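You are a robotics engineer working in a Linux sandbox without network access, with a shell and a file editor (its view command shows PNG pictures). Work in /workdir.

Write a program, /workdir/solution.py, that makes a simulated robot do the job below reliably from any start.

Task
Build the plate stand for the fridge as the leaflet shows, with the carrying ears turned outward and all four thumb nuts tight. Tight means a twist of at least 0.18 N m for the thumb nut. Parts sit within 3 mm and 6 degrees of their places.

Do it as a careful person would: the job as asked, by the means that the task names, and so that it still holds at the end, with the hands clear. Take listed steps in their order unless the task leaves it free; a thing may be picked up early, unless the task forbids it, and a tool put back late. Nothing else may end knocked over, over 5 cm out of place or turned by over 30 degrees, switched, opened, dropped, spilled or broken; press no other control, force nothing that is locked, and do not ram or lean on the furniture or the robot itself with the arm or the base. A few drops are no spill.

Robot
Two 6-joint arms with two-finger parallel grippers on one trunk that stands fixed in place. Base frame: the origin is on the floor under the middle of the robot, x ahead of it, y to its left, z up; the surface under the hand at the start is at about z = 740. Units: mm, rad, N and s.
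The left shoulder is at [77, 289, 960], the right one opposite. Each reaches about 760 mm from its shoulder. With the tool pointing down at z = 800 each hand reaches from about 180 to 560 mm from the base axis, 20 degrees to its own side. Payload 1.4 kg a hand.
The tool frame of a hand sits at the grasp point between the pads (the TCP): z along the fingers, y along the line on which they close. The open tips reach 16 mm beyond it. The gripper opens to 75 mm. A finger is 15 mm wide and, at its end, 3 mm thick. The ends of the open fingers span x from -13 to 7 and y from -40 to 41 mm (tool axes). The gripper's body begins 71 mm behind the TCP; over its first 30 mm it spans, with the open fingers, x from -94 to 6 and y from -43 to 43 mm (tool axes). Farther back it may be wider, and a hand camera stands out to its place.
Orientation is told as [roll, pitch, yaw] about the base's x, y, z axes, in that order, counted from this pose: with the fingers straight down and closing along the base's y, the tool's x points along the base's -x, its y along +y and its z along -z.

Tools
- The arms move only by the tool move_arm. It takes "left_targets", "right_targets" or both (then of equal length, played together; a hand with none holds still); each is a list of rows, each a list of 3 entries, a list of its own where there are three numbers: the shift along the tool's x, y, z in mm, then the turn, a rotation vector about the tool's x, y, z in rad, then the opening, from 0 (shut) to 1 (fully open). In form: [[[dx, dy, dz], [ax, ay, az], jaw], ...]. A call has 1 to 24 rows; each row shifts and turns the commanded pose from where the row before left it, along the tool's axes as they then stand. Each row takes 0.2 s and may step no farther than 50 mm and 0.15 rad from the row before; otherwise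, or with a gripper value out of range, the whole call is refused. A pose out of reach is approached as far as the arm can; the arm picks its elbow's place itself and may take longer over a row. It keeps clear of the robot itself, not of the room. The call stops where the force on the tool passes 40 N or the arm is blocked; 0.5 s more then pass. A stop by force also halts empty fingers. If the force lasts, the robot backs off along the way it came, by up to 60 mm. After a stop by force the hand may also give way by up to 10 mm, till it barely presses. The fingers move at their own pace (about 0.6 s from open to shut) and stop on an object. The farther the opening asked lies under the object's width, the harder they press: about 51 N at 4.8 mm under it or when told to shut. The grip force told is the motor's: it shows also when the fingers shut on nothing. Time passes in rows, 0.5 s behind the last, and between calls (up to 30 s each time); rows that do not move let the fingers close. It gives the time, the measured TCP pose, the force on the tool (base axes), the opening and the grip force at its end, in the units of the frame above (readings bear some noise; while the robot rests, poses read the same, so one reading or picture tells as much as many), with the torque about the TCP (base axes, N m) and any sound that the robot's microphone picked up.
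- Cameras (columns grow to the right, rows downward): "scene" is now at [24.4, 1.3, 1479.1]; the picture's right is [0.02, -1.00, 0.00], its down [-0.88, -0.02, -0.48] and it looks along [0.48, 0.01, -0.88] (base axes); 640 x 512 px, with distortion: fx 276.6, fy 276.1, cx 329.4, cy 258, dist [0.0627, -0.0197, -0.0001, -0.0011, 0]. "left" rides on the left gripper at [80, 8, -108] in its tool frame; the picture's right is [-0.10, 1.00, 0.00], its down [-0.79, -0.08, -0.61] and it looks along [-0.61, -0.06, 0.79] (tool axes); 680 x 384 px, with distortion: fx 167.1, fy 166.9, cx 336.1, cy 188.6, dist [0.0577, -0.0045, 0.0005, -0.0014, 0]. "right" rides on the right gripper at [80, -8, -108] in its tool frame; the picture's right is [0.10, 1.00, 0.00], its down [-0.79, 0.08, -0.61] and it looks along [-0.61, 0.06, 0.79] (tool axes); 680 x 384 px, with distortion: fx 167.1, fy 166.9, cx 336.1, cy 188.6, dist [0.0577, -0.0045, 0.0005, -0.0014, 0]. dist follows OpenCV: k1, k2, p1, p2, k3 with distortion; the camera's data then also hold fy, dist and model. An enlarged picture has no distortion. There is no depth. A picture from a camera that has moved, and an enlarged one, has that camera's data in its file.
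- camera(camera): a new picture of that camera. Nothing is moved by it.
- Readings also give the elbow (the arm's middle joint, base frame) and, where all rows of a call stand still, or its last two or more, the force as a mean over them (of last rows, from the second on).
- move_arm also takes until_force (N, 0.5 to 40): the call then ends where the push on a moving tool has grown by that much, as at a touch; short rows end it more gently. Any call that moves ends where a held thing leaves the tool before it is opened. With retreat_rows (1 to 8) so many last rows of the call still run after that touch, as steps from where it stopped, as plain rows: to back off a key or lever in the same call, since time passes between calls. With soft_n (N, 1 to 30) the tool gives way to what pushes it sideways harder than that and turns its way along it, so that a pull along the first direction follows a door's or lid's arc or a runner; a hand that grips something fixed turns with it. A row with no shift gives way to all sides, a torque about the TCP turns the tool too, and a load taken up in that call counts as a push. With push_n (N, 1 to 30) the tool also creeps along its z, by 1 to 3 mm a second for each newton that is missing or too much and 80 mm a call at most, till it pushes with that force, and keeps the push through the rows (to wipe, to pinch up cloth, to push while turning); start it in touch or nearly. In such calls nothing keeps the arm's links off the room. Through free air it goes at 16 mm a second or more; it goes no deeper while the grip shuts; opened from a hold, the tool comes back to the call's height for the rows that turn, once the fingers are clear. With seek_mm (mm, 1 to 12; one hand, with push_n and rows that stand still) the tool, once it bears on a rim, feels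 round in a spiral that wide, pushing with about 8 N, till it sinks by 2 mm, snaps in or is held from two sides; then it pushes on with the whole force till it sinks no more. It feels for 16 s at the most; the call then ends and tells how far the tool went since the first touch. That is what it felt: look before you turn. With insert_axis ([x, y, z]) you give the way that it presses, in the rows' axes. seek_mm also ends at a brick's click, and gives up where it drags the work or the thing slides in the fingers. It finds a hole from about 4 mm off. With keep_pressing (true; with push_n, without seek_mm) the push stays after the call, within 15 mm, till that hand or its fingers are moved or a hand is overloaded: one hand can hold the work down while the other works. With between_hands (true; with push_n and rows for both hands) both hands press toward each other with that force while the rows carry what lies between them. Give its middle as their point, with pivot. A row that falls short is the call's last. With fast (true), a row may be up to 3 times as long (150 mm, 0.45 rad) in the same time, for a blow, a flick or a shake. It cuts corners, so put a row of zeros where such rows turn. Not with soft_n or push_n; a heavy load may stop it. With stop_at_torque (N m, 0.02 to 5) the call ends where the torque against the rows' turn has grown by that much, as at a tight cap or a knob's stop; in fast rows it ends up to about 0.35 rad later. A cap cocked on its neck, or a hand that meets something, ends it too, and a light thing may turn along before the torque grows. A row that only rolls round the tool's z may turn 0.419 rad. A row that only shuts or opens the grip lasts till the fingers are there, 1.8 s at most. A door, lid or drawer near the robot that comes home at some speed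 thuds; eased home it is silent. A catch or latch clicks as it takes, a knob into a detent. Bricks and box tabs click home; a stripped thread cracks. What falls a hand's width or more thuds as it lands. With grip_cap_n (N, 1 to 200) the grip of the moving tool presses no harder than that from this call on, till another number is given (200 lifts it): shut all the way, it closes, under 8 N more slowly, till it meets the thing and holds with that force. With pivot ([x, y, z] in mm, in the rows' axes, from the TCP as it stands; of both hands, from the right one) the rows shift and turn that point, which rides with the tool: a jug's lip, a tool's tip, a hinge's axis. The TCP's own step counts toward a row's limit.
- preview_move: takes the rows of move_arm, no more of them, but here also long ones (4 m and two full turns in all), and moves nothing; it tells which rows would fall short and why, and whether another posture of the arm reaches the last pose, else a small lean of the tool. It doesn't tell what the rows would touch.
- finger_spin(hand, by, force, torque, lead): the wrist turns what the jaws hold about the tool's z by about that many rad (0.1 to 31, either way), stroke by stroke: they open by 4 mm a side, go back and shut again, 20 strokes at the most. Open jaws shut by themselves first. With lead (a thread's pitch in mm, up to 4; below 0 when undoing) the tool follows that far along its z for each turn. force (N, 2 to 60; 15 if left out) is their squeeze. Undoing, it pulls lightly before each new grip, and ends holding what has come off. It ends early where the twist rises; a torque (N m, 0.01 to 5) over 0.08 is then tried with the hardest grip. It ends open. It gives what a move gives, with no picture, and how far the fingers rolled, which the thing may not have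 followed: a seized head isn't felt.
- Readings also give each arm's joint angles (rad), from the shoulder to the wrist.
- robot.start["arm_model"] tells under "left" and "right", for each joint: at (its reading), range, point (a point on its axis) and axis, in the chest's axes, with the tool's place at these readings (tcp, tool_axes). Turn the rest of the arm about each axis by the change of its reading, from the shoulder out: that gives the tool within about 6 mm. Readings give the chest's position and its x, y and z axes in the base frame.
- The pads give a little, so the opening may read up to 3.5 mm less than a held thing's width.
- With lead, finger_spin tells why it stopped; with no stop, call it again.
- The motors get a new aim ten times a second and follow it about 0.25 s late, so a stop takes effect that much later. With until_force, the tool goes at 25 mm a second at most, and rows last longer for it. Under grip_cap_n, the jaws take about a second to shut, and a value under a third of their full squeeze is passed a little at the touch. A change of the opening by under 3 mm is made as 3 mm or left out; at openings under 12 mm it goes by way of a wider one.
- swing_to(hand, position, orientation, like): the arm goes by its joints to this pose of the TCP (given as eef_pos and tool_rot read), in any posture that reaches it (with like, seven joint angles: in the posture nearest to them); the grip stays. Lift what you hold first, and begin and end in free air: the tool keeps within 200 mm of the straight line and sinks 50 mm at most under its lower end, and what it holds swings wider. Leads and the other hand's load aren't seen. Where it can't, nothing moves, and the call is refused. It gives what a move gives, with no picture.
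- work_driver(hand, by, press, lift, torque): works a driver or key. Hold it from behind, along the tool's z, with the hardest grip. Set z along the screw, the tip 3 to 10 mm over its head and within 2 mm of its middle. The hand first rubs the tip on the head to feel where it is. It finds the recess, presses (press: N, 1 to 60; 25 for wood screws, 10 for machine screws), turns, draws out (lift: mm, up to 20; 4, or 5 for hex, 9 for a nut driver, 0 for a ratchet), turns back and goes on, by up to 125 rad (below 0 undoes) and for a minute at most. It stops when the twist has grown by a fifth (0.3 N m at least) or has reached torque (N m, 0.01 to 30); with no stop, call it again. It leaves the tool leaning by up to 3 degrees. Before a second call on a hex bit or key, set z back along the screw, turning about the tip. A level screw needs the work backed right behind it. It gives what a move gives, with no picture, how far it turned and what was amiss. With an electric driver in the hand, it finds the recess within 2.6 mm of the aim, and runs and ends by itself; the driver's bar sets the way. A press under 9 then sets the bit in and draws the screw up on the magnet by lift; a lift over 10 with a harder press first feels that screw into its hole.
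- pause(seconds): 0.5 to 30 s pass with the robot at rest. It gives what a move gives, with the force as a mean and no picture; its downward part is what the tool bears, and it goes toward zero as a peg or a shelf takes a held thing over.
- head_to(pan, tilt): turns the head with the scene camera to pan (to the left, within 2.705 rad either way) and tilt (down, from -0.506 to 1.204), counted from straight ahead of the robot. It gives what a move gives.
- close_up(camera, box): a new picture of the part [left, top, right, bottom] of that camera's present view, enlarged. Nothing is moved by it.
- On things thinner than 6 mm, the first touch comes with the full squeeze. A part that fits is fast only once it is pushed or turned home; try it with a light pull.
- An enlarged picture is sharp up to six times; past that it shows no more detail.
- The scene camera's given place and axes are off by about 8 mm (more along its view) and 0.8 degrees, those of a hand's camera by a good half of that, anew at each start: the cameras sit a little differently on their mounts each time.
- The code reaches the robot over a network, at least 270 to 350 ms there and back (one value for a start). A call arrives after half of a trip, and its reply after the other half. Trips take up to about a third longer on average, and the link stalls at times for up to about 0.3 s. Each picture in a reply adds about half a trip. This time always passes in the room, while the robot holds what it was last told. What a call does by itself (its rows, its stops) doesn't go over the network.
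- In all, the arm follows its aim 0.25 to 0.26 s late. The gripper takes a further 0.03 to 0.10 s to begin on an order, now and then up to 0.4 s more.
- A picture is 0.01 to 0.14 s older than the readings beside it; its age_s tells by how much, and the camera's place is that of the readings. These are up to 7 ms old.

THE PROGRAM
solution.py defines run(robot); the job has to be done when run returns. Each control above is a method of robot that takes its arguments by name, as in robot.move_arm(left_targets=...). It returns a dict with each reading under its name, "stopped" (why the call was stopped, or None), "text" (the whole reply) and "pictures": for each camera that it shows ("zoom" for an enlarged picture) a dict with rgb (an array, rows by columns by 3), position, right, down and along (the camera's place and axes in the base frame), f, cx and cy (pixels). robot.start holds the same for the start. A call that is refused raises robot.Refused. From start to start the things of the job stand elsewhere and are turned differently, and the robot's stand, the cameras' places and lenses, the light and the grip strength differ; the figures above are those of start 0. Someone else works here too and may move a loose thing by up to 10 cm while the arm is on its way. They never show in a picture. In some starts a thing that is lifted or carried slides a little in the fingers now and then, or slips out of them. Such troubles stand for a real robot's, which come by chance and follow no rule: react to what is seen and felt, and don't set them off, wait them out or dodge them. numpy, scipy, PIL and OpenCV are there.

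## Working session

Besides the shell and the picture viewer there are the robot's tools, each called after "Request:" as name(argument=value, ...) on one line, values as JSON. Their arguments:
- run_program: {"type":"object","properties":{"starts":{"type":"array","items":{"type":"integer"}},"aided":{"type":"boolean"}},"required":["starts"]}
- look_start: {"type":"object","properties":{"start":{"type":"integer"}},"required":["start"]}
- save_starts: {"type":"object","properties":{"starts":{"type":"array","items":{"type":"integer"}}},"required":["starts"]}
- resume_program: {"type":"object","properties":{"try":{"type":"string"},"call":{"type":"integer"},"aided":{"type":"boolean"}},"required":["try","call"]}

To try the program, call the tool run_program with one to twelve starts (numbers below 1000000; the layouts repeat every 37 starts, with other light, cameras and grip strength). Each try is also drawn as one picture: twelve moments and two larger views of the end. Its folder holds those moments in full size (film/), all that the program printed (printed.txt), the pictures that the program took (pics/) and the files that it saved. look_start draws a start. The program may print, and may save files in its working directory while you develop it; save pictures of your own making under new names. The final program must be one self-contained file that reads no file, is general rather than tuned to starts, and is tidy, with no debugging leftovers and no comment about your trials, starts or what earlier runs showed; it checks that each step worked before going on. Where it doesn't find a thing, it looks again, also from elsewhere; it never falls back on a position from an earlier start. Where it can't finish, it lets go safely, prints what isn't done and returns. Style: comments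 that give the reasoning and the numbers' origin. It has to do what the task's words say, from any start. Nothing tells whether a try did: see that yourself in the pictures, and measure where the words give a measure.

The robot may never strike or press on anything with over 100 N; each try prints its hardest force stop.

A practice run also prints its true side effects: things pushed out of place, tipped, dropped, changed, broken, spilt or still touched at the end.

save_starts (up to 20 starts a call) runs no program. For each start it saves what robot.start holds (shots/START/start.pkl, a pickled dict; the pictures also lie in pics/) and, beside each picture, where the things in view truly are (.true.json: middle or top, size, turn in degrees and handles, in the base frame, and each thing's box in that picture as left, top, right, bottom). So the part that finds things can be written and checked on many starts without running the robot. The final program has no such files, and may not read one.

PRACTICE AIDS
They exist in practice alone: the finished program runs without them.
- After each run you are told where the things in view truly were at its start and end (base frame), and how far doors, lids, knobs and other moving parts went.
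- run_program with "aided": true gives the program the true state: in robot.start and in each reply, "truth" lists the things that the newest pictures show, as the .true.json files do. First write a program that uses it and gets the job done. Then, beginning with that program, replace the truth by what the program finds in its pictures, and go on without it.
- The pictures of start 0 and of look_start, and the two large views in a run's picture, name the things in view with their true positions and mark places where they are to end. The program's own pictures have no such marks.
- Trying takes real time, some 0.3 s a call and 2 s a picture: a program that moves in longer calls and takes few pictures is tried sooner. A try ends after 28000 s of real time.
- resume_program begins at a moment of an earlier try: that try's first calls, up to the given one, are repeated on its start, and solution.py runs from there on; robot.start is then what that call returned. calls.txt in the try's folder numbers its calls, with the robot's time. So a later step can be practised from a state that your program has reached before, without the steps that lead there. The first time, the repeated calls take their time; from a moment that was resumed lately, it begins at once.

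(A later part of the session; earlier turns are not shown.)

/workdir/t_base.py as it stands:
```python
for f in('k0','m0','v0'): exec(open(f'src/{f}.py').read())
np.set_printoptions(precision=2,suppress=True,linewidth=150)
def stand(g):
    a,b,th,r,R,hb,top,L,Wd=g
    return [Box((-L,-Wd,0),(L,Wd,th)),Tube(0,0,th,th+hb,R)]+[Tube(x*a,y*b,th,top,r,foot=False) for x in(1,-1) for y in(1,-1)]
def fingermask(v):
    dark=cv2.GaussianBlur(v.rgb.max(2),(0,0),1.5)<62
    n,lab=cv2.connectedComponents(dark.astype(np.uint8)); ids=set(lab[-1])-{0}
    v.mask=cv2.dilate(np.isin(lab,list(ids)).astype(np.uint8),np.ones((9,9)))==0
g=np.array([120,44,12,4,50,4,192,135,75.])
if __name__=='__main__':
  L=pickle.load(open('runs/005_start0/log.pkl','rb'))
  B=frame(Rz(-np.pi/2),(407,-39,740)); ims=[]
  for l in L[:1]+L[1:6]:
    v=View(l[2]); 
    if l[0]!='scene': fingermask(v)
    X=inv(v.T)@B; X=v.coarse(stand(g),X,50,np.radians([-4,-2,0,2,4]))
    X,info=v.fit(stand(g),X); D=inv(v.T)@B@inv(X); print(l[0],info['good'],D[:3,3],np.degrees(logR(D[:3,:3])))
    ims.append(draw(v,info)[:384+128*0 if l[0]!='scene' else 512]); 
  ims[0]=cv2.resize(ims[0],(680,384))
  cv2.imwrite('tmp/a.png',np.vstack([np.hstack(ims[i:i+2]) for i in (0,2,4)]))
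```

Request:
run_program(starts=[0,37,74,111])

```text
start 0: the program ran to its end; ended at 39 s after 15 calls; force stops 0; side effects: none; picture: runs/006_start0/film.png
truly, at the start (base frame, mm): plate stand base middle [407.0, -39.0, 836.0], turned -90.0 degrees; plate ring middle [320.0, -292.0, 755.0], turned -95.0 degrees; plate bar middle [404.0, 295.0, 762.0], turned -84.0 degrees; plate bar middle [458.0, 301.0, 762.0], turned -84.0 degrees; plate bar middle [512.0, 306.0, 762.0], turned -84.0 degrees; plate bar middle [635.0, 358.0, 754.0], turned 70.0 degrees; carrying ear middle [302.0, 352.0, 764.0], turned -120.0 degrees; carrying ear middle [309.0, 187.0, 764.0], turned -62.0 degrees; short sleeve middle [610.0, -200.0, 769.0], turned 52.0 degrees; long sleeve middle [535.0, -253.0, 787.0], turned -93.0 degrees; short sleeve middle [521.0, -180.0, 748.0], turned -5.0 degrees; long sleeve middle [532.0, -307.0, 787.0], turned -93.0 degrees; short sleeve middle [645.0, -364.0, 769.0], turned -12.0 degrees; long sleeve middle [529.0, -361.0, 787.0], turned -93.0 degrees; short sleeve middle [489.0, -418.0, 777.0], turned 34.0 degrees; long sleeve middle [526.0, -415.0, 787.0], turned -93.0 degrees
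truly, at the end (base frame, mm): plate stand base middle [407.0, -39.0, 836.0], turned -90.0 degrees; plate ring middle [320.0, -292.0, 755.0], turned -95.0 degrees; plate bar middle [404.0, 295.0, 762.0], turned -84.0 degrees; plate bar middle [458.0, 301.0, 762.0], turned -84.0 degrees; plate bar middle [512.0, 306.0, 762.0], turned -84.0 degrees; plate bar middle [635.0, 358.0, 754.0], turned 70.0 degrees; carrying ear middle [302.0, 352.0, 764.0], turned -120.0 degrees; carrying ear middle [309.0, 187.0, 764.0], turned -62.0 degrees; short sleeve middle [610.0, -200.0, 769.0], turned 52.0 degrees; long sleeve middle [535.0, -253.0, 787.0], turned -93.0 degrees; short sleeve middle [521.0, -180.0, 748.0], turned -5.0 degrees; long sleeve middle [532.0, -307.0, 787.0], turned -93.0 degrees; short sleeve middle [645.0, -364.0, 769.0], turned -12.0 degrees; long sleeve middle [529.0, -361.0, 787.0], turned -93.0 degrees; short sleeve middle [489.0, -418.0, 777.0], turned 34.0 degrees; long sleeve middle [526.0, -415.0, 787.0], turned -93.0 degrees
none -y
none xz

start 37: the program crashed; ended at 82 s after 50 calls; force stops 0; side effects: none; picture: runs/006_start37/film.png
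truly, at the start (base frame, mm): plate stand base middle [407.0, -39.0, 836.0], turned -90.0 degrees; plate ring middle [320.0, -292.0, 755.0], turned -95.0 degrees; plate bar middle [404.0, 295.0, 762.0], turned -84.0 degrees; plate bar middle [458.0, 301.0, 762.0], turned -84.0 degrees; plate bar middle [512.0, 306.0, 762.0], turned -84.0 degrees; plate bar middle [635.0, 358.0, 754.0], turned 70.0 degrees; carrying ear middle [302.0, 352.0, 764.0], turned -120.0 degrees; carrying ear middle [309.0, 187.0, 764.0], turned -62.0 degrees; short sleeve middle [610.0, -200.0, 769.0], turned 52.0 degrees; long sleeve middle [535.0, -253.0, 787.0], turned -93.0 degrees; short sleeve middle [521.0, -180.0, 748.0], turned -5.0 degrees; long sleeve middle [532.0, -307.0, 787.0], turned -93.0 degrees; short sleeve middle [645.0, -364.0, 769.0], turned -12.0 degrees; long sleeve middle [529.0, -361.0, 787.0], turned -93.0 degrees; short sleeve middle [489.0, -418.0, 777.0], turned 34.0 degrees; long sleeve middle [526.0, -415.0, 787.0], turned -93.0 degrees
truly, at the end (base frame, mm): plate stand base middle [407.0, -39.0, 836.0], turned -90.0 degrees; plate ring middle [320.0, -292.0, 755.0], turned -95.0 degrees; plate bar middle [404.0, 295.0, 762.0], turned -84.0 degrees; plate bar middle [458.0, 301.0, 762.0], turned -84.0 degrees; plate bar middle [512.0, 306.0, 762.0], turned -84.0 degrees; plate bar middle [635.0, 358.0, 754.0], turned 70.0 degrees; carrying ear middle [302.0, 352.0, 764.0], turned -120.0 degrees; carrying ear middle [309.0, 187.0, 764.0], turned -62.0 degrees; short sleeve middle [610.0, -200.0, 769.0], turned 52.0 degrees; long sleeve middle [535.0, -253.0, 787.0], turned -93.0 degrees; short sleeve middle [521.0, -180.0, 748.0], turned -5.0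 degrees; long sleeve middle [532.0, -307.0, 787.0], turned -93.0 degrees; short sleeve middle [645.0, -364.0, 769.0], turned -12.0 degrees; long sleeve middle [529.0, -361.0, 787.0], turned -93.0 degrees; short sleeve middle [489.0, -418.0, 777.0], turned 34.0 degrees; long sleeve middle [526.0, -415.0, 787.0], turned -93.0 degrees
time: 13.6
left_eef_pos: [327.1, 398.0, 1170.9]
left_tool_rot: [-0.056, -1.108, 0.354]
left_contact_force: [0.8, -0.5, 0.9]
left_wrist_torque: [-0.03, 0.07, 0.02]
left_opening: 75.0
left_gripper_force
right dn [  0.    -0.91  40.69 -39.78   0.     0.  ]
  joint err [ 1.3 13.7  6.5 -4.   6.7  0.4]
1row mean [-0.  0.  5.] sd [0.84 0.59 1.34] then [-0.2  0.1 -0.2] [0.65 0.44 1.61]
  joint err [ 8.4 15.4  3.2 -4.2 13.4  9.1]
2row mean [-0.8 -0.7  5.2] sd [0.45 0.87 0.35] then [ 0.4  0.9 -0.1] [0.38 0.55 0.76]
  joint err [ 4.9 15.4 -2.5  0.4 12.7  9.6]
slow mean [-0.3 -0.5  4.2] sd [0.36 0.32 0.31] then [0.7 0.7 0.8] [0.38 0.17 0.38]
  joint err [ 0.5 -7.6  0.5  2.1  2.6  1.4]
dither mean [ 0.5  0.4 -2.4] sd [0.27 0.39 0.63] then [0.1 0.2 3.3] [0.32 0.46 0.61]
Traceback (most recent call last):
  File "solution.py", line 299, in run
    if st==37: expB(b,robot,log)
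               ~~~~^^^^^^^^^^^^^
  File "solution.py", line 262, in expB
    r=b.take(robot.swing_to(hand=side,position=list(map(float,p)),orientation=torpy(R))); print(r['text'][:200]); cmd=[p,R]
             ~~~~~~~~~~~~~~^^^^^^^^^^^^^^^^^^^^^^^^^^^^^^^^^^^^^^^^^^^^^^^^^^^^^^^^^^^^
Refused: it found no way there; nothing moved

start 74: the program ran to its end; ended at 55 s after 28 calls; force stops 0; side effects: none; picture: runs/006_start74/film.png
truly, at the start (base frame, mm): plate stand base middle [407.0, -39.0, 836.0], turned -90.0 degrees; plate ring middle [320.0, -292.0, 755.0], turned -95.0 degrees; plate bar middle [404.0, 295.0, 762.0], turned -84.0 degrees; plate bar middle [458.0, 301.0, 762.0], turned -84.0 degrees; plate bar middle [512.0, 306.0, 762.0], turned -84.0 degrees; plate bar middle [635.0, 358.0, 754.0], turned 70.0 degrees; carrying ear middle [302.0, 352.0, 764.0], turned -120.0 degrees; carrying ear middle [309.0, 187.0, 764.0], turned -62.0 degrees; short sleeve middle [610.0, -200.0, 769.0], turned 52.0 degrees; long sleeve middle [535.0, -253.0, 787.0], turned -93.0 degrees; short sleeve middle [521.0, -180.0, 748.0], turned -5.0 degrees; long sleeve middle [532.0, -307.0, 787.0], turned -93.0 degrees; short sleeve middle [645.0, -364.0, 769.0], turned -12.0 degrees; long sleeve middle [529.0, -361.0, 787.0], turned -93.0 degrees; short sleeve middle [489.0, -418.0, 777.0], turned 34.0 degrees; long sleeve middle [526.0, -415.0, 787.0], turned -93.0 degrees
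truly, at the end (base frame, mm): plate stand base middle [406.0, -39.0, 836.0], turned -90.0 degrees; plate ring middle [320.0, -292.0, 755.0], turned -95.0 degrees; plate bar middle [404.0, 295.0, 762.0], turned -84.0 degrees; plate bar middle [458.0, 301.0, 762.0], turned -84.0 degrees; plate bar middle [512.0, 306.0, 762.0], turned -84.0 degrees; plate bar middle [635.0, 358.0, 754.0], turned 70.0 degrees; carrying ear middle [302.0, 352.0, 764.0], turned -120.0 degrees; carrying ear middle [309.0, 187.0, 764.0], turned -62.0 degrees; short sleeve middle [610.0, -200.0, 769.0], turned 52.0 degrees; long sleeve middle [535.0, -253.0, 787.0], turned -93.0 degrees; short sleeve middle [521.0, -180.0, 748.0], turned -5.0 degrees; long sleeve middle [532.0, -307.0, 787.0], turned -93.0 degrees; short sleeve middle [645.0, -364.0, 769.0], turned -12.0 degrees; long sleeve middle [529.0, -361.0, 787.0], turned -93.0 degrees; short sleeve middle [489.0, -418.0, 777.0], turned 34.0 degrees; long sleeve middle [526.0, -415.0, 787.0], turned -93.0 degrees

start 111: the program ran to its end; ended at 59 s after 32 calls; force stops 0; side effects: none; picture: runs/006_start111/film.png
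truly, at the start (base frame, mm): plate stand base middle [407.0, -39.0, 836.0], turned -90.0 degrees; plate ring middle [320.0, -292.0, 755.0], turned -95.0 degrees; plate bar middle [404.0, 295.0, 762.0], turned -84.0 degrees; plate bar middle [458.0, 301.0, 762.0], turned -84.0 degrees; plate bar middle [512.0, 306.0, 762.0], turned -84.0 degrees; plate bar middle [635.0, 358.0, 754.0], turned 70.0 degrees; carrying ear middle [302.0, 352.0, 764.0], turned -120.0 degrees; carrying ear middle [309.0, 187.0, 764.0], turned -62.0 degrees; short sleeve middle [610.0, -200.0, 769.0], turned 52.0 degrees; long sleeve middle [535.0, -253.0, 787.0], turned -93.0 degrees; short sleeve middle [521.0, -180.0, 748.0], turned -5.0 degrees; long sleeve middle [532.0, -307.0, 787.0], turned -93.0 degrees; short sleeve middle [645.0, -364.0, 769.0], turned -12.0 degrees; long sleeve middle [529.0, -361.0, 787.0], turned -93.0 degrees; short sleeve middle [489.0, -418.0, 777.0], turned 34.0 degrees; long sleeve middle [526.0, -415.0, 787.0], turned -93.0 degrees
truly, at the end (base frame, mm): plate stand base middle [388.0, -43.0, 836.0], turned -98.0 degrees; plate ring middle [320.0, -292.0, 755.0], turned -95.0 degrees; plate bar middle [404.0, 295.0, 762.0], turned -84.0 degrees; plate bar middle [458.0, 301.0, 762.0], turned -84.0 degrees; plate bar middle [512.0, 306.0, 762.0], turned -84.0 degrees; plate bar middle [635.0, 358.0, 754.0], turned 70.0 degrees; carrying ear middle [302.0, 352.0, 764.0], turned -120.0 degrees; carrying ear middle [309.0, 187.0, 764.0], turned -62.0 degrees; short sleeve middle [610.0, -200.0, 769.0], turned 52.0 degrees; long sleeve middle [535.0, -253.0, 787.0], turned -93.0 degrees; short sleeve middle [521.0, -180.0, 748.0], turned -5.0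 degrees; long sleeve middle [532.0, -307.0, 787.0], turned -93.0 degrees; short sleeve middle [645.0, -364.0, 769.0], turned -12.0 degrees; long sleeve middle [529.0, -361.0, 787.0], turned -93.0 degrees; short sleeve middle [489.0, -418.0, 777.0], turned 34.0 degrees; long sleeve middle [526.0, -415.0, 787.0], turned -93.0 degrees
```

```bash
cd /workdir; ls; ls src runs; cat src/k0.py src/m0.py src/v0.py
```

```text
bundle.py
kin.py
mont.py
pics
runs
shots
solution.py
src
start0
t_base.py
t_base2.py
t_base3.py
t_err.py
t_fr.py
tab.py
tmp
runs:
002_start1
003_start0
004_start0
004_start1
004_start2
004_start3
004_start4
004_start5
004_start6
004_start7
004_start8
004_start9
005_start0
005_start37
005_start9
006_start0
006_start111
006_start37
006_start74

src:
e_cal.py
e_geo.py
e_survey.py
k0.py
m0.py
v0.py
import numpy as np, cv2, time, pickle, os
from scipy.spatial.transform import Rotation as Rot
DOWN=np.diag([-1.,1,-1])
def rotv(v): return Rot.from_rotvec(v).as_matrix()
def logR(R): return Rot.from_matrix(R).as_rotvec()
def Rz(a): return rotv([0,0,a])
def Ry(a): return rotv([0,a,0])
def Rx(a): return rotv([a,0,0])
def rpy(r): return Rot.from_euler('xyz',r).as_matrix()@DOWN
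SG={'left':1.,'right':-1.}
LO=np.array([-2.583,-1.536,0.035,-1.536,0.035,-2.059]);HI=np.array([3.019,2.059,3.054,1.536,3.107,2.059])
FA=np.hypot(245,60);FB=np.arctan2(60,245)
def fk(side,q):
    s=SG[side]; B=Rz(-s*q[0]); o=np.array([60,300*s,960.])
    p=np.array([20,0,0.])+Ry(q[1])@[0,0,264]
    a=q[1]+q[2]-np.pi/2
    p=p+Ry(a)@[245,0,60]
    a+=q[3]; p=p+Ry(a)@[74.05,0,0]
    R=Ry(a)@Rz(s*(q[4]-np.pi/2))@Rx(-s*q[5])@np.array([[0,0,1],[0,1,0],[-1,0,0.]])
    p=p+R@[44,0,166.3]
    return o+B@p,B@R
def ik(side,p,R):
    s=SG[side]; w=p-R@[44,0,166.3]-np.array([60,300*s,960.])
    az=np.arctan2(w[1],w[0]); B=Rz(-az); w=B@w; L=B@R
    z=L[:,2]; b=np.arcsin(np.clip(z[1],-1,1)); a=np.arctan2(-z[2],z[0])
    M=(Ry(a)@Rz(b)).T@L
    roll=np.arctan2(M[2,1],M[1,1])
    x=w[0]-20-74.05*np.cos(a); h=w[2]+74.05*np.sin(a)
    d=np.hypot(x,h); c=(d*d-264**2-FA**2)/(2*264*FA)
    if abs(c)>1: return None
    e=np.arccos(c)
    q1=np.arctan2(x,h)-np.arctan2(FA*np.sin(e),264+FA*np.cos(e))
    q2=e+FB
    return np.array([-s*az,q1,q2,a-(q1+q2-np.pi/2),np.pi/2+s*b,-s*roll])
def margin(q):
    return -1 if q is None else min((q-LO).min(),(HI-q).min())
def chain(side,q):
    s=SG[side]; B=Rz(-s*q[0]); o=np.array([60,300*s,960.])
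    p1=np.array([20,0,0.]); p2=p1+Ry(q[1])@[0,0,264]
    a=q[1]+q[2]-np.pi/2; p3=p2+Ry(a)@[245,0,60]
    a+=q[3]; p4=p3+Ry(a)@[74.05,0,0]
    R=Ry(a)@Rz(s*(q[4]-np.pi/2))@Rx(-s*q[5])@np.array([[0,0,1],[0,1,0],[-1,0,0.]])
    P=np.array([[0,0,0],p1,p2,p3,p4,p4])@B.T+o
    A=np.array([[0,0,-s],[0,1,0],[0,1,0],[0,1,0],s*Ry(a)[:,2],-s*R[:,2]])@B.T
    return P,A,o+B@(p4+R@[44,0,166.3]),B@R
def torques(side,q):
    P,A,p,R=chain(side,q)
    M=[(1,1.4,(P[1]+P[2])/2),(2,1.0,(P[2]+P[3])/2),(3,.45,(P[3]+P[4])/2),(4,.4,P[4]),(5,.7,p+R@[-40,0,-90]),(5,.1,p+R@[80,0,-108])]
    return np.array([sum(m*np.cross(c-P[j],[0,0,-9.81e-3])@A[j] for k,m,c in M if k>=j) for j in range(6)])
class Bot:
    def __init__(s,robot):
        s.r=robot; s.last=dict(robot.start); s.jaw={'left':1.,'right':1.}
        s.log=[]
    def take(s,r):
        s.last.update({k:v for k,v in r.items() if k!='pictures'}); return r
    def pose(s,side): return np.array(s.last[side+'_eef_pos']),rpy(s.last[side+'_tool_rot'])
    def q(s,side): return np.array(s.last[side+'_joint angles'])[[0,1,3,4,5,6]]
    def rows(s,side,poses,jaw=None):
        p,R=s.pose(side); out=[]
        if jaw is not None: s.jaw[side]=jaw
        for p2,R2 in poses:
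            out.append([list(map(float,R.T@(p2-p))),list(map(float,logR(R.T@R2))),float(s.jaw[side])]); p,R=p2,R2
        return out
    def line(s,side,p2,R2,step=40,astep=0.12):
        p,R=s.pose(side); w=logR(R.T@R2)
        n=int(max(1,np.ceil(np.linalg.norm(p2-p)/step),np.ceil(np.linalg.norm(w)/astep)))
        return [(p+(p2-p)*k/n,R@rotv(w*k/n)) for k in range(1,n+1)]
    def jline(s,side,q2,step=40,astep=0.12):
        q=s.q(side)
        for n in range(1,200):
            P=[fk(side,q+(q2-q)*k/n) for k in range(n+1)]
            if all(np.linalg.norm(b[0]-a[0])<step and np.linalg.norm(logR(a[1].T@b[1]))<astep for a,b in zip(P,P[1:])): return P[1:]
    def play(s,side,rows,**kw):
        for i in range(0,len(rows),24):
            r=s.take(s.r.move_arm(**{side+'_targets':rows[i:i+24]},**kw))
            if r['stopped']: print('STOP',r['stopped']); break
        return r
    def go(s,side,p,R,jaw=None,joint=False,**kw):
        p=np.array(p,float)
        poses=s.jline(side,ik(side,p,R)) if joint else s.line(side,p,R)
        return s.play(side,s.rows(side,poses,jaw),**kw)
    def pic(s,cam):
        p=s.r.camera(camera=cam)['pictures'][cam]; s.base=p; return p
    def zoom(s,cam,box):
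        return s.r.close_up(camera=cam,box=[float(b) for b in box])['pictures']['zoom']
def proj(c,P):
    P=np.atleast_2d(P)-c['position']; z=P@c['along']; x=P@c['right']/z; y=P@c['down']/z
    if 'dist' in c:
        k1,k2,p1,p2,k3=c['dist']; r=x*x+y*y; g=1+r*(k1+r*(k2+r*k3))
        x,y=x*g+2*p1*x*y+p2*(r+2*x*x),y*g+p1*(r+2*y*y)+2*p2*x*y
    return np.stack([c['cx']+c['f']*x,c['cy']+c.get('fy',c['f'])*y],1)
def park(b):
    for side in SG:
        p,R=b.pose(side)
        b.go(side,p+[30,0,50],Ry(-0.4)@R)
        b.go(side,[330,400*SG[side],1170],Rz(0.3*SG[side])@Ry(-1.1)@DOWN,joint=True)
def camtool(start,side):
    c=start['pictures'][side]; p=np.array(start[side+'_eef_pos']);R=rpy(start[side+'_tool_rot'])
    return {**{k:c[k] for k in('f','fy','cx','cy','dist')},'position':R.T@(c['position']-p),**{k:R.T@c[k] for k in('right','down','along')}}
def camat(ct,p,R):
    return {**ct,'position':p+R@ct['position'],**{k:R@ct[k] for k in('right','down','along')}}
def boxfor(c,P,size,pad=6):
    u=proj(c,P); lo=np.maximum(u.min(0)-pad,0); hi=np.minimum(u.max(0)+pad,size)
    return [lo[0],lo[1],hi[0],hi[1]]
def unit(v): 
    v=np.asarray(v,float); return v/np.linalg.norm(v,axis=-1,keepdims=True)
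def frame(R=np.eye(3),p=(0,0,0)):
    T=np.eye(4);T[:3,:3]=R;T[:3,3]=p;return T
def inv(T): return frame(T[:3,:3].T,-T[:3,:3].T@T[:3,3])
def put(T,P): return np.asarray(P,float)@T[:3,:3].T+T[:3,3]
def twist(x): return frame(rotv(x[3:]),x[:3])
def camT(c):
    u,_,v=np.linalg.svd(np.stack([c['right'],c['down'],c['along']],1)); return frame(u@v,c['position'])
class Box:
    def __init__(s,lo,hi,holes=(),tag='',skip=False):
        s.lo,s.hi=np.array(lo,float),np.array(hi,float); s.holes=holes; s.tag=tag
    def edges(s,eye,step):
        out=[]
        for a in range(3):
            b,c=(a+1)%3,(a+2)%3; n=max(1,int((s.hi[a]-s.lo[a])/step)); t=s.lo[a]+(np.arange(n)+.5)/n*(s.hi[a]-s.lo[a])
            for sb in(-1,1):
                for sc in(-1,1):
                    vb=s.hi[b] if sb>0 else s.lo[b]; vc=s.hi[c] if sc>0 else s.lo[c]
                    fb,fc=(eye[b]-vb)*sb>0,(eye[c]-vc)*sc>0
                    if not(fb or fc): continue
                    P=np.zeros((n,3));P[:,a]=t;P[:,b]=vb;P[:,c]=vc
                    O=np.zeros((n,3));O[:,b]=sb;O[:,c]=sc
                    out.append((P,np.tile(np.eye(3)[a],(n,1)),O,np.full(n,fb!=fc)))
        for x,y,r in s.holes:
            z=s.hi[2] if eye[2]>s.hi[2] else s.lo[2]
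            P,T,O=circle((x,y,z),r,step/2); out.append((P,T,-O,np.ones(len(P),bool)))
        return out
    def hides(s,eye,P,grow):
        D=P-eye; D=np.where(abs(D)<1e-9,1e-9,D); a=(s.lo-grow-eye)/D; b=(s.hi+grow-eye)/D
        t0=np.minimum(a,b).max(1); t1=np.maximum(a,b).min(1)
        return (t0<t1)&(t0<1)&(t1>0)
def circle(c,r,step):
    n=max(12,int(2*np.pi*r/step)); a=np.arange(n)*2*np.pi/n
    O=np.stack([np.cos(a),np.sin(a),0*a],1)
    return np.array(c)+r*O,np.stack([-O[:,1],O[:,0],0*a],1),O
class Tube:
    def __init__(s,x,y,z0,z1,r,bore=0,tag='',foot=True):
        s.c=np.array([x,y],float);s.z0,s.z1,s.r,s.bore,s.tag,s.foot=z0,z1,r,bore,tag,foot
    def edges(s,eye,step):
        out=[]; d=eye[:2]-s.c; L=np.hypot(*d)
        if L>s.r:
            n=max(1,int((s.z1-s.z0)/step)); z=s.z0+(np.arange(n)+.5)/n*(s.z1-s.z0)
            for sg in(-1,1):
                a=np.arctan2(d[1],d[0])+sg*np.arccos(s.r/L); o=np.array([np.cos(a),np.sin(a),0])
                P=np.column_stack([np.tile(s.c+s.r*o[:2],(n,1)),z])
                out.append((P,np.tile([0,0,1.],(n,1)),np.tile(o,(n,1)),np.ones(n,bool)))
        for z,sg in((s.z0,-1),(s.z1,1)):
            if sg<0 and not s.foot: continue
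            P,T,O=circle((*s.c,z),s.r,min(step,s.r/3)); cap=(eye[2]-z)*sg>0; side=((eye-P)*O).sum(1)>0
            k=side|cap; out.append((P[k],T[k],(O+[0,0,sg])[k],(side!=cap)[k]))
            if s.bore and cap:
                P,T,O=circle((*s.c,z),s.bore,min(step,s.bore/3)); out.append((P,T,-O,np.zeros(len(P),bool)))
        return out
    def hides(s,eye,P,grow):
        D=P-eye; e=eye[:2]-s.c; A=(D[:,:2]**2).sum(1)+1e-12; B=D[:,:2]@e
        def span(r):
            h=B*B-A*(e@e-r*r); w=np.sqrt(np.maximum(h,0)); return (-B-w)/A,(-B+w)/A
        dz=np.where(abs(D[:,2])<1e-9,1e-9,D[:,2]); a=(s.z0-grow-eye[2])/dz; b=(s.z1+grow-eye[2])/dz
        t0,t1=span(s.r+grow); t0=np.maximum(np.maximum(t0,np.minimum(a,b)),0); t1=np.minimum(np.minimum(t1,np.maximum(a,b)),1)
        hit=t0<t1
        if s.bore:
            u0,u1=span(s.bore-grow); hit&=~((u0<=t0)&(u1>=t1))
        return hit
def outline(body,eye,step):
    E=[(*e,np.full(len(e[0]),i)) for i,b in enumerate(body) for e in b.edges(eye,step)]
    P,T,O,S,I=[np.concatenate(x) for x in zip(*E)]
    k=np.ones(len(P),bool)
    for b in body: k&=~b.hides(eye,P,-0.15)
    return P[k],T[k],O[k],S[k],I[k]
MIX=np.array([[.33,.34,.33],[1.6,-1.6,0],[.6,.6,-1.2]],np.float32)
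class View:
    def __init__(s,pic):
        s.rgb=pic['rgb']; s.f,s.c=pic['f'],np.array([pic['cx'],pic['cy']]); s.T=camT(pic)
        s.img=cv2.GaussianBlur(s.rgb.astype(np.float32),(0,0),0.8)@MIX.T
        s.h,s.w=s.rgb.shape[:2]; s.mask=np.ones((s.h,s.w),bool)
    def pix(s,Q): return s.c+s.f*Q[:,:2]/Q[:,2:]
    def samples(s,body,X,gap=6):
        eye=inv(X)[:3,3]; step=gap*np.linalg.norm(eye)/s.f
        P,T,O,S,I=outline(body,eye,step); Q=put(X,P); k=Q[:,2]>20
        P,T,O,S,I,Q=P[k],T[k],O[k],S[k],I[k],Q[k]
        u=s.pix(Q); t=unit(s.pix(Q+.01*T@X[:3,:3].T)-u); n=np.stack([t[:,1],-t[:,0]],1)
        n*=np.where(((s.pix(Q+.01*O@X[:3,:3].T)-u)*n).sum(1)<0,-1,1)[:,None]
        k=(u>3).all(1)&(u<[s.w-4,s.h-4]).all(1)
        k[k]=s.mask[u[k,1].astype(int),u[k,0].astype(int)]
        return P[k],u[k],n[k],S[k],I[k]
    def profiles(s,u,n,w,img=None):
        img=s.img if img is None else img
        d=np.arange(-w-1,w+2); t=np.stack([-n[:,1],n[:,0]],1); acc=0
        for a in(-2,0,2):
            G=(u[:,None]+d[None,:,None]*n[:,None]+a*t[:,None]).astype(np.float32)
            acc=acc+cv2.remap(img,G[...,0],G[...,1],cv2.INTER_LINEAR,borderMode=cv2.BORDER_REPLICATE)
        return (acc[:,2:]-acc[:,:-2])/6
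    def seek(s,u,n,w):
        g=np.linalg.norm(s.profiles(u,n,w+1),axis=2); d=np.arange(-w,w+1)
        m=g[:,1:-1]; peak=(m>=g[:,:-2])&(m>g[:,2:])
        j=(np.sqrt(m)*peak*np.exp(-.5*(d/(.8*w))**2)).argmax(1); i=np.arange(len(u))
        a,b,c=g[i,j],g[i,j+1],g[i,j+2]; ok=peak[i,j]
        off=d[j]+np.where(ok,.5*(a-c)/np.minimum(a-2*b+c,-1e-6),0)
        return off,ok*np.clip((b-1.5)/5,0,1)
    def jac(s,X,P,n):
        Q=put(X,P); z=Q[:,2:]; a=s.f/z*np.column_stack([n,-(n*Q[:,:2]/z).sum(1)]); a=a@X[:3,:3]
        return np.hstack([a,np.cross(P,a)])
    def fit(s,body,X,widths=(10,7,5,3,3,2,2),sig=(20,20,20,.1,.1,.1)):
        X0=X; W=np.diag(1/np.array(sig)**2)
        for w in widths:
            P,u,n,S,I=s.samples(body,X); off,c=s.seek(u,n,w); J=s.jac(X,P,n); x=np.zeros(6)
            D=inv(X0)@X; x0=np.r_[D[:3,3],logR(D[:3,:3])]
            for sc in(.6*w,.4*w,.25*w,.2*w):
                r=off-J@x; wt=c/(1+(r/sc)**2)**2/sc**2
                H=J.T@(J*wt[:,None])+W; x=np.linalg.solve(H,J.T@(wt*off)-W@x0)
            X=X@twist(x)
        r=off-J@x
        return X,dict(P=P,u=u,n=n,r=r,c=c,I=I,S=S,H=H,good=np.mean((abs(r)<.8)*(c>.2)))
    def coarse(s,body,X,reach,rolls=(0,)):
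        best=(-1,X); b=cv2.GaussianBlur(s.img,(0,0),1.2)
        gx,gy=cv2.Sobel(b,-1,1,0,scale=1/8),cv2.Sobel(b,-1,0,1,scale=1/8)
        A=np.arange(8)*np.pi/8
        M=np.stack([np.linalg.norm(gx*np.cos(a)+gy*np.sin(a),axis=2) for a in A]); M=np.sqrt(np.minimum(M,12))*s.mask
        M=np.maximum(M-M.mean(0)*.7,0); M=np.stack([cv2.GaussianBlur(m.astype(np.float32),(0,0),1.5) for m in M])
        M=np.pad(M,((0,0),(reach,reach),(reach,reach)))
        for a in rolls:
            Y=frame(rotv(a*unit(X[:3,3])))@X; P,u,n,S,I=s.samples(body,Y)
            k=np.round(np.arctan2(n[:,1],n[:,0])/(np.pi/8)).astype(int)%8; acc=0
            for (x,y),j in zip(np.round(u).astype(int),k): acc=acc+M[j,y:y+2*reach+1,x:x+2*reach+1]
            y,x=np.unravel_index(acc.argmax(),acc.shape); sc=acc[y,x]/len(u)
            if sc>best[0]:
                m=u.mean(0); r0=unit([*(m-s.c),s.f]); r1=unit([*(m+[x-reach,y-reach]-s.c),s.f])
                best=(sc,frame(rotv(np.cross(r0,r1)))@Y)
        return best[1]
def draw(v,info,scale=1):
    im=cv2.resize(v.rgb,None,fx=scale,fy=scale,interpolation=cv2.INTER_CUBIC)[...,::-1].copy()
    for u,r,c in zip(info['u'],info['r'],info['c']):
        cv2.circle(im,tuple(np.round((u+.5)*scale-.5).astype(int)),1,(0,255,0) if abs(r)<.8 and c>.2 else (0,0,255),-1)
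    return im
```

```bash
cd /workdir; cat src/e_geo.py; cat t_base3.py; cat mont.py; ls runs/006_start0/pics runs/006_start74/pics runs/006_start111/pics
```

```text
def torpy(R): return [float(a) for a in Rot.from_matrix(R@DOWN.T).as_euler('xyz')]
def expA(b,robot,log):
    c=b.pic('scene'); side='right'; rng=np.random.default_rng(0)
    for name,d in(('y',[0,1,0]),('-y',[0,-1,0]),('x',[1,0,0]),('-x',[-1,0,0]),('xz',[.7,0,.7]),('-xz',[-.7,.3,.6])):
        best=None
        for k in range(1500):
            m=np.array([rng.uniform(220,330),rng.uniform(-150,30),rng.uniform(1130,1230)]); e=unit(c['position']-m)
            R=Rot.align_vectors([e],[unit(d)])[0].as_matrix(); R=rotv(e*rng.uniform(-np.pi,np.pi))@R
            p=m-R@[-10,0,-70]; q=ik(side,p,R)
            if margin(q)<.1 or p[2]<1050 or (p+R@[100,0,-108])[2]<1050 or q[0]>1.0: continue
            if min(a[2] for a,_ in b.jline(side,q))<1030: continue
            sc=np.abs(q-b.q(side)).sum()
            if best is None or sc<best[0]: best=(sc,p,R)
            if k>400: break
        if best is None: print('none',name); continue
        b.go(side,best[1],best[2],joint=True)
        p,R=b.pose(side); P=[p+R@[x,y,z] for x in(-110,120) for y in(-80,80) for z in(25,-200)]
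        log.append((name,dict(b.last),b.zoom('scene',boxfor(c,P,[640,512],0))))
def expB(b,robot,log):
    rng=np.random.default_rng(0)
    for side,p,R in(('right',np.array([350,-130,990.]),Rz(.5)@Ry(-.3)@DOWN),('left',np.array([330,50,970.]),Rz(np.pi/2)@DOWN)):
        b.go(side,p+[0,0,15],Ry(-.1)@R,joint=True)
        r=b.take(robot.swing_to(hand=side,position=list(map(float,p)),orientation=torpy(R))); print(r['text'][:200]); cmd=[p,R]
        def play(Q,**kw):
            rows=[]
            for q in Q:
                p2,R2=fk(side,q); rows.append([list(cmd[1].T@(p2-cmd[0])),list(logR(cmd[1].T@R2)),1]); cmd[:]=p2,R2
            b.play(side,rows,**kw); return ik(side,*b.pose(side))
        q0=ik(side,p,R); dn=ik(side,p-[0,0,10],R)-q0; sg=np.where(abs(dn)>.003,np.sign(dn),1); dl=np.array([6,13,13,13,11,11])*1e-3
        print(side,'dn',dn*1000)
        for name,seq in(('1row',[3,0]),('2row',[4,4,2,0]),('slow',[4,4,2.5,1.5,.8,.3,0]),('dither',[3,-2.2,1.7,-1.3,1,-.8,.6,-.4,0])):
            E=[];E2=[]
            for k in range(5):
                d=rng.uniform(-2,2,3); qt=ik(side,p+d,R); play([qt-sg*dl*a for a in seq]); E.append(b.pose(side)[0]-p-d); 
                if k==0: print('  joint err',((qt-ik(side,*b.pose(side)))*1000).round(1))
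                q2=ik(side,p+d-[0,0,10],R); play([(qt+q2)/2,q2]); E2.append(b.pose(side)[0]-p-d+[0,0,10])
            print(name,'mean',np.mean(E,0).round(1),'sd',np.std(E,0).round(2),'then',(np.mean(E2,0)-np.mean(E,0)).round(1),np.std(np.array(E2)-E,0).round(2))
        b.go(side,[330,400*SG[side],1170],Rz(0.3*SG[side])@Ry(-1.1)@DOWN,joint=True,jaw=1)
def expC(b,robot,log,side):
    T={'left':[('ear',[302,352,764],75),('ear',[309,187,764],75),('bar',[404,295,762],150)],
       'right':[('ring',[320,-292,755],80),('nut',[447,-258,755],30),('short',[489,-418,777],50),('long',[535,-253,787],60)]}[side]
    ct=camtool(robot.start,side)
    for name,C,r in T:
        C=np.array(C,float)
        for yaw,pit in((0,0.0),(1.4,0.0),(-1.3,0.0),(0,.55)):
            R=Ry(-pit)@Rz(yaw)@DOWN; 
            p=C-R@[15,0,0]; p=p-R[:,2]*(max(C[2]+r*.5+50,860 if side=='right' else 800)-p[2])/-R[2,2]
            if margin(ik(side,p,R))<.03: R=Ry(-.3)@R
            if margin(ik(side,p,R))<.03 or abs((p+R@[100,0,-108])[1]+39)<190 : continue
            if b.pose(side)[0][2]>1000: b.go(side,[300,330*SG[side],950],Ry(-.2)@DOWN,joint=True)
            b.go(side,p,R,joint=True)
            P=[C+[x*r,y*r,z*r*.6] for x in(1,-1) for y in(1,-1) for z in (1,-1)]
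            log.append((name,dict(b.last),b.zoom(side,boxfor(camat(ct,*b.pose(side)),P,[680,384],8)),C,side))
def run(robot):
    np.set_printoptions(precision=2,suppress=True)
    b=Bot(robot); log=[]; st=int(os.getcwd().split('start')[-1])
    park(b); b.take(robot.head_to(pan=0.0,tilt=1.03))
    try:
        if st==0: expA(b,robot,log)
        if st==37: expB(b,robot,log)
        if st==74: expC(b,robot,log,'left')
        if st==111: expC(b,robot,log,'right')
    finally: pickle.dump(log,open('log.pkl','wb'))
exec(open('t_base.py').read().split("if __name__")[0]); exec(open('bundle.py').read())
def stand(g):
    a,b,th,r,R,hb,top,L,Wd,rt,ht,z0,lt=g
    XY=[(x*a,y*b) for x in(1,-1) for y in(1,-1)]
    return [Box((-L,-Wd,z0),(L,Wd,th)),Tube(0,0,th,th+hb,R)]+[Tube(x,y,th,top-lt,r,foot=False) for x,y in XY]+[Tube(x,y,top-lt,top-ht,r,foot=False) for x,y in XY]+[Tube(x,y,top-ht,top,rt,foot=False) for x,y in XY]
g=np.array([120,45,16,3.95,50.5,5,192,134.6,74.5,3.2,1,5,14])
out={}
for st in(0,9,37):
  L=pickle.load(open(f'runs/005_start{st}/log.pkl','rb')); t=[t for t in L[0][1]['truth'] if t['name']=='plate stand base'][0]
  B=frame(Rz(np.radians(t['yaw'])),t['centre'][:2]+[740]); views=[];Xs=[];LL=[]
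  for l in L:
    if l[0][-3:] in('jaw','ull'): continue
    v=View(l[2])
    if l[0]!='scene': fingermask(v)
    X=inv(v.T)@B; X=v.coarse(stand(g),X,50,np.radians([-4,-2,0,2,4]))
    X,info=v.fit(stand(g),X); views.append(v);Xs.append(X);LL.append(l)
  if st==0: g=bundle(views[:37:2],Xs[:37:2],stand,g,[3,4,5,6,7,8,9,11,12],4)
  res=[]
  for v,X,l in zip(views,Xs,LL):
    X,info=v.fit(stand(g),X,(3,2,2)); res.append(dict(kind=l[0],last=l[1],X=X,T=v.T,good=info['good'],H=info['H']))
  print(st,np.array([r['good'] for r in res]))
  out[st]=(B,res)
pickle.dump(out,open('tmp/cal.pkl','wb'))
import sys
from PIL import Image
def mont(files,out,cols=2,scale=1.0):
    ims=[Image.open(f).convert('RGB') for f in files]
    ims=[i.resize((int(i.width*scale),int(i.height*scale)),Image.LANCZOS) for i in ims]
    w=max(i.width for i in ims);h=max(i.height for i in ims)
    rows=(len(ims)+cols-1)//cols
    M=Image.new('RGB',(w*cols,h*rows))
    for k,i in enumerate(ims): M.paste(i,((k%cols)*w,(k//cols)*h))
    M.save(out)
if __name__=='__main__':
    mont(sys.argv[4:],sys.argv[1],int(sys.argv[2]),float(sys.argv[3]))
runs/006_start0/pics:
000_left.json
000_left.png
000_right.json
000_right.png
000_scene.json
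000_scene.png
007_scene.json
007_scene.png
010_zoom.json
010_zoom.png
013_zoom.json
013_zoom.png
017_zoom.json
017_zoom.png
020_zoom.json
020_zoom.png

runs/006_start111/pics:
000_left.json
000_left.png
000_right.json
000_right.png
000_scene.json
000_scene.png
010_zoom.json
010_zoom.png
013_zoom.json
013_zoom.png
015_zoom.json
015_zoom.png
018_zoom.json
018_zoom.png
020_zoom.json
020_zoom.png
023_zoom.json
023_zoom.png
025_zoom.json
025_zoom.png
028_zoom.json
028_zoom.png
031_zoom.json
031_zoom.png
033_zoom.json
033_zoom.png
036_zoom.json
036_zoom.png
038_zoom.json
038_zoom.png
041_zoom.json
041_zoom.png

runs/006_start74/pics:
000_left.json
000_left.png
000_right.json
000_right.png
000_scene.json
000_scene.png
010_zoom.json
010_zoom.png
013_zoom.json
013_zoom.png
016_zoom.json
016_zoom.png
018_zoom.json
018_zoom.png
021_zoom.json
021_zoom.png
023_zoom.json
023_zoom.png
026_zoom.json
026_zoom.png
028_zoom.json
028_zoom.png
031_zoom.json
031_zoom.png
034_zoom.json
034_zoom.png
036_zoom.json
036_zoom.png
```

```bash
cd /workdir; python3 mont.py tmp/a.png 2 1.0 runs/006_start0/pics/0{10,13,17,20}_zoom.png; python3 mont.py tmp/b.png 3 0.9 runs/006_start74/pics/*_zoom.png; python3 mont.py tmp/c.png 3 0.9 runs/006_start111/pics/*_zoom.png; ls start0/pics
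```

```text
000_left.json
000_left.png
000_right.json
000_right.png
000_scene.json
000_scene.png
```

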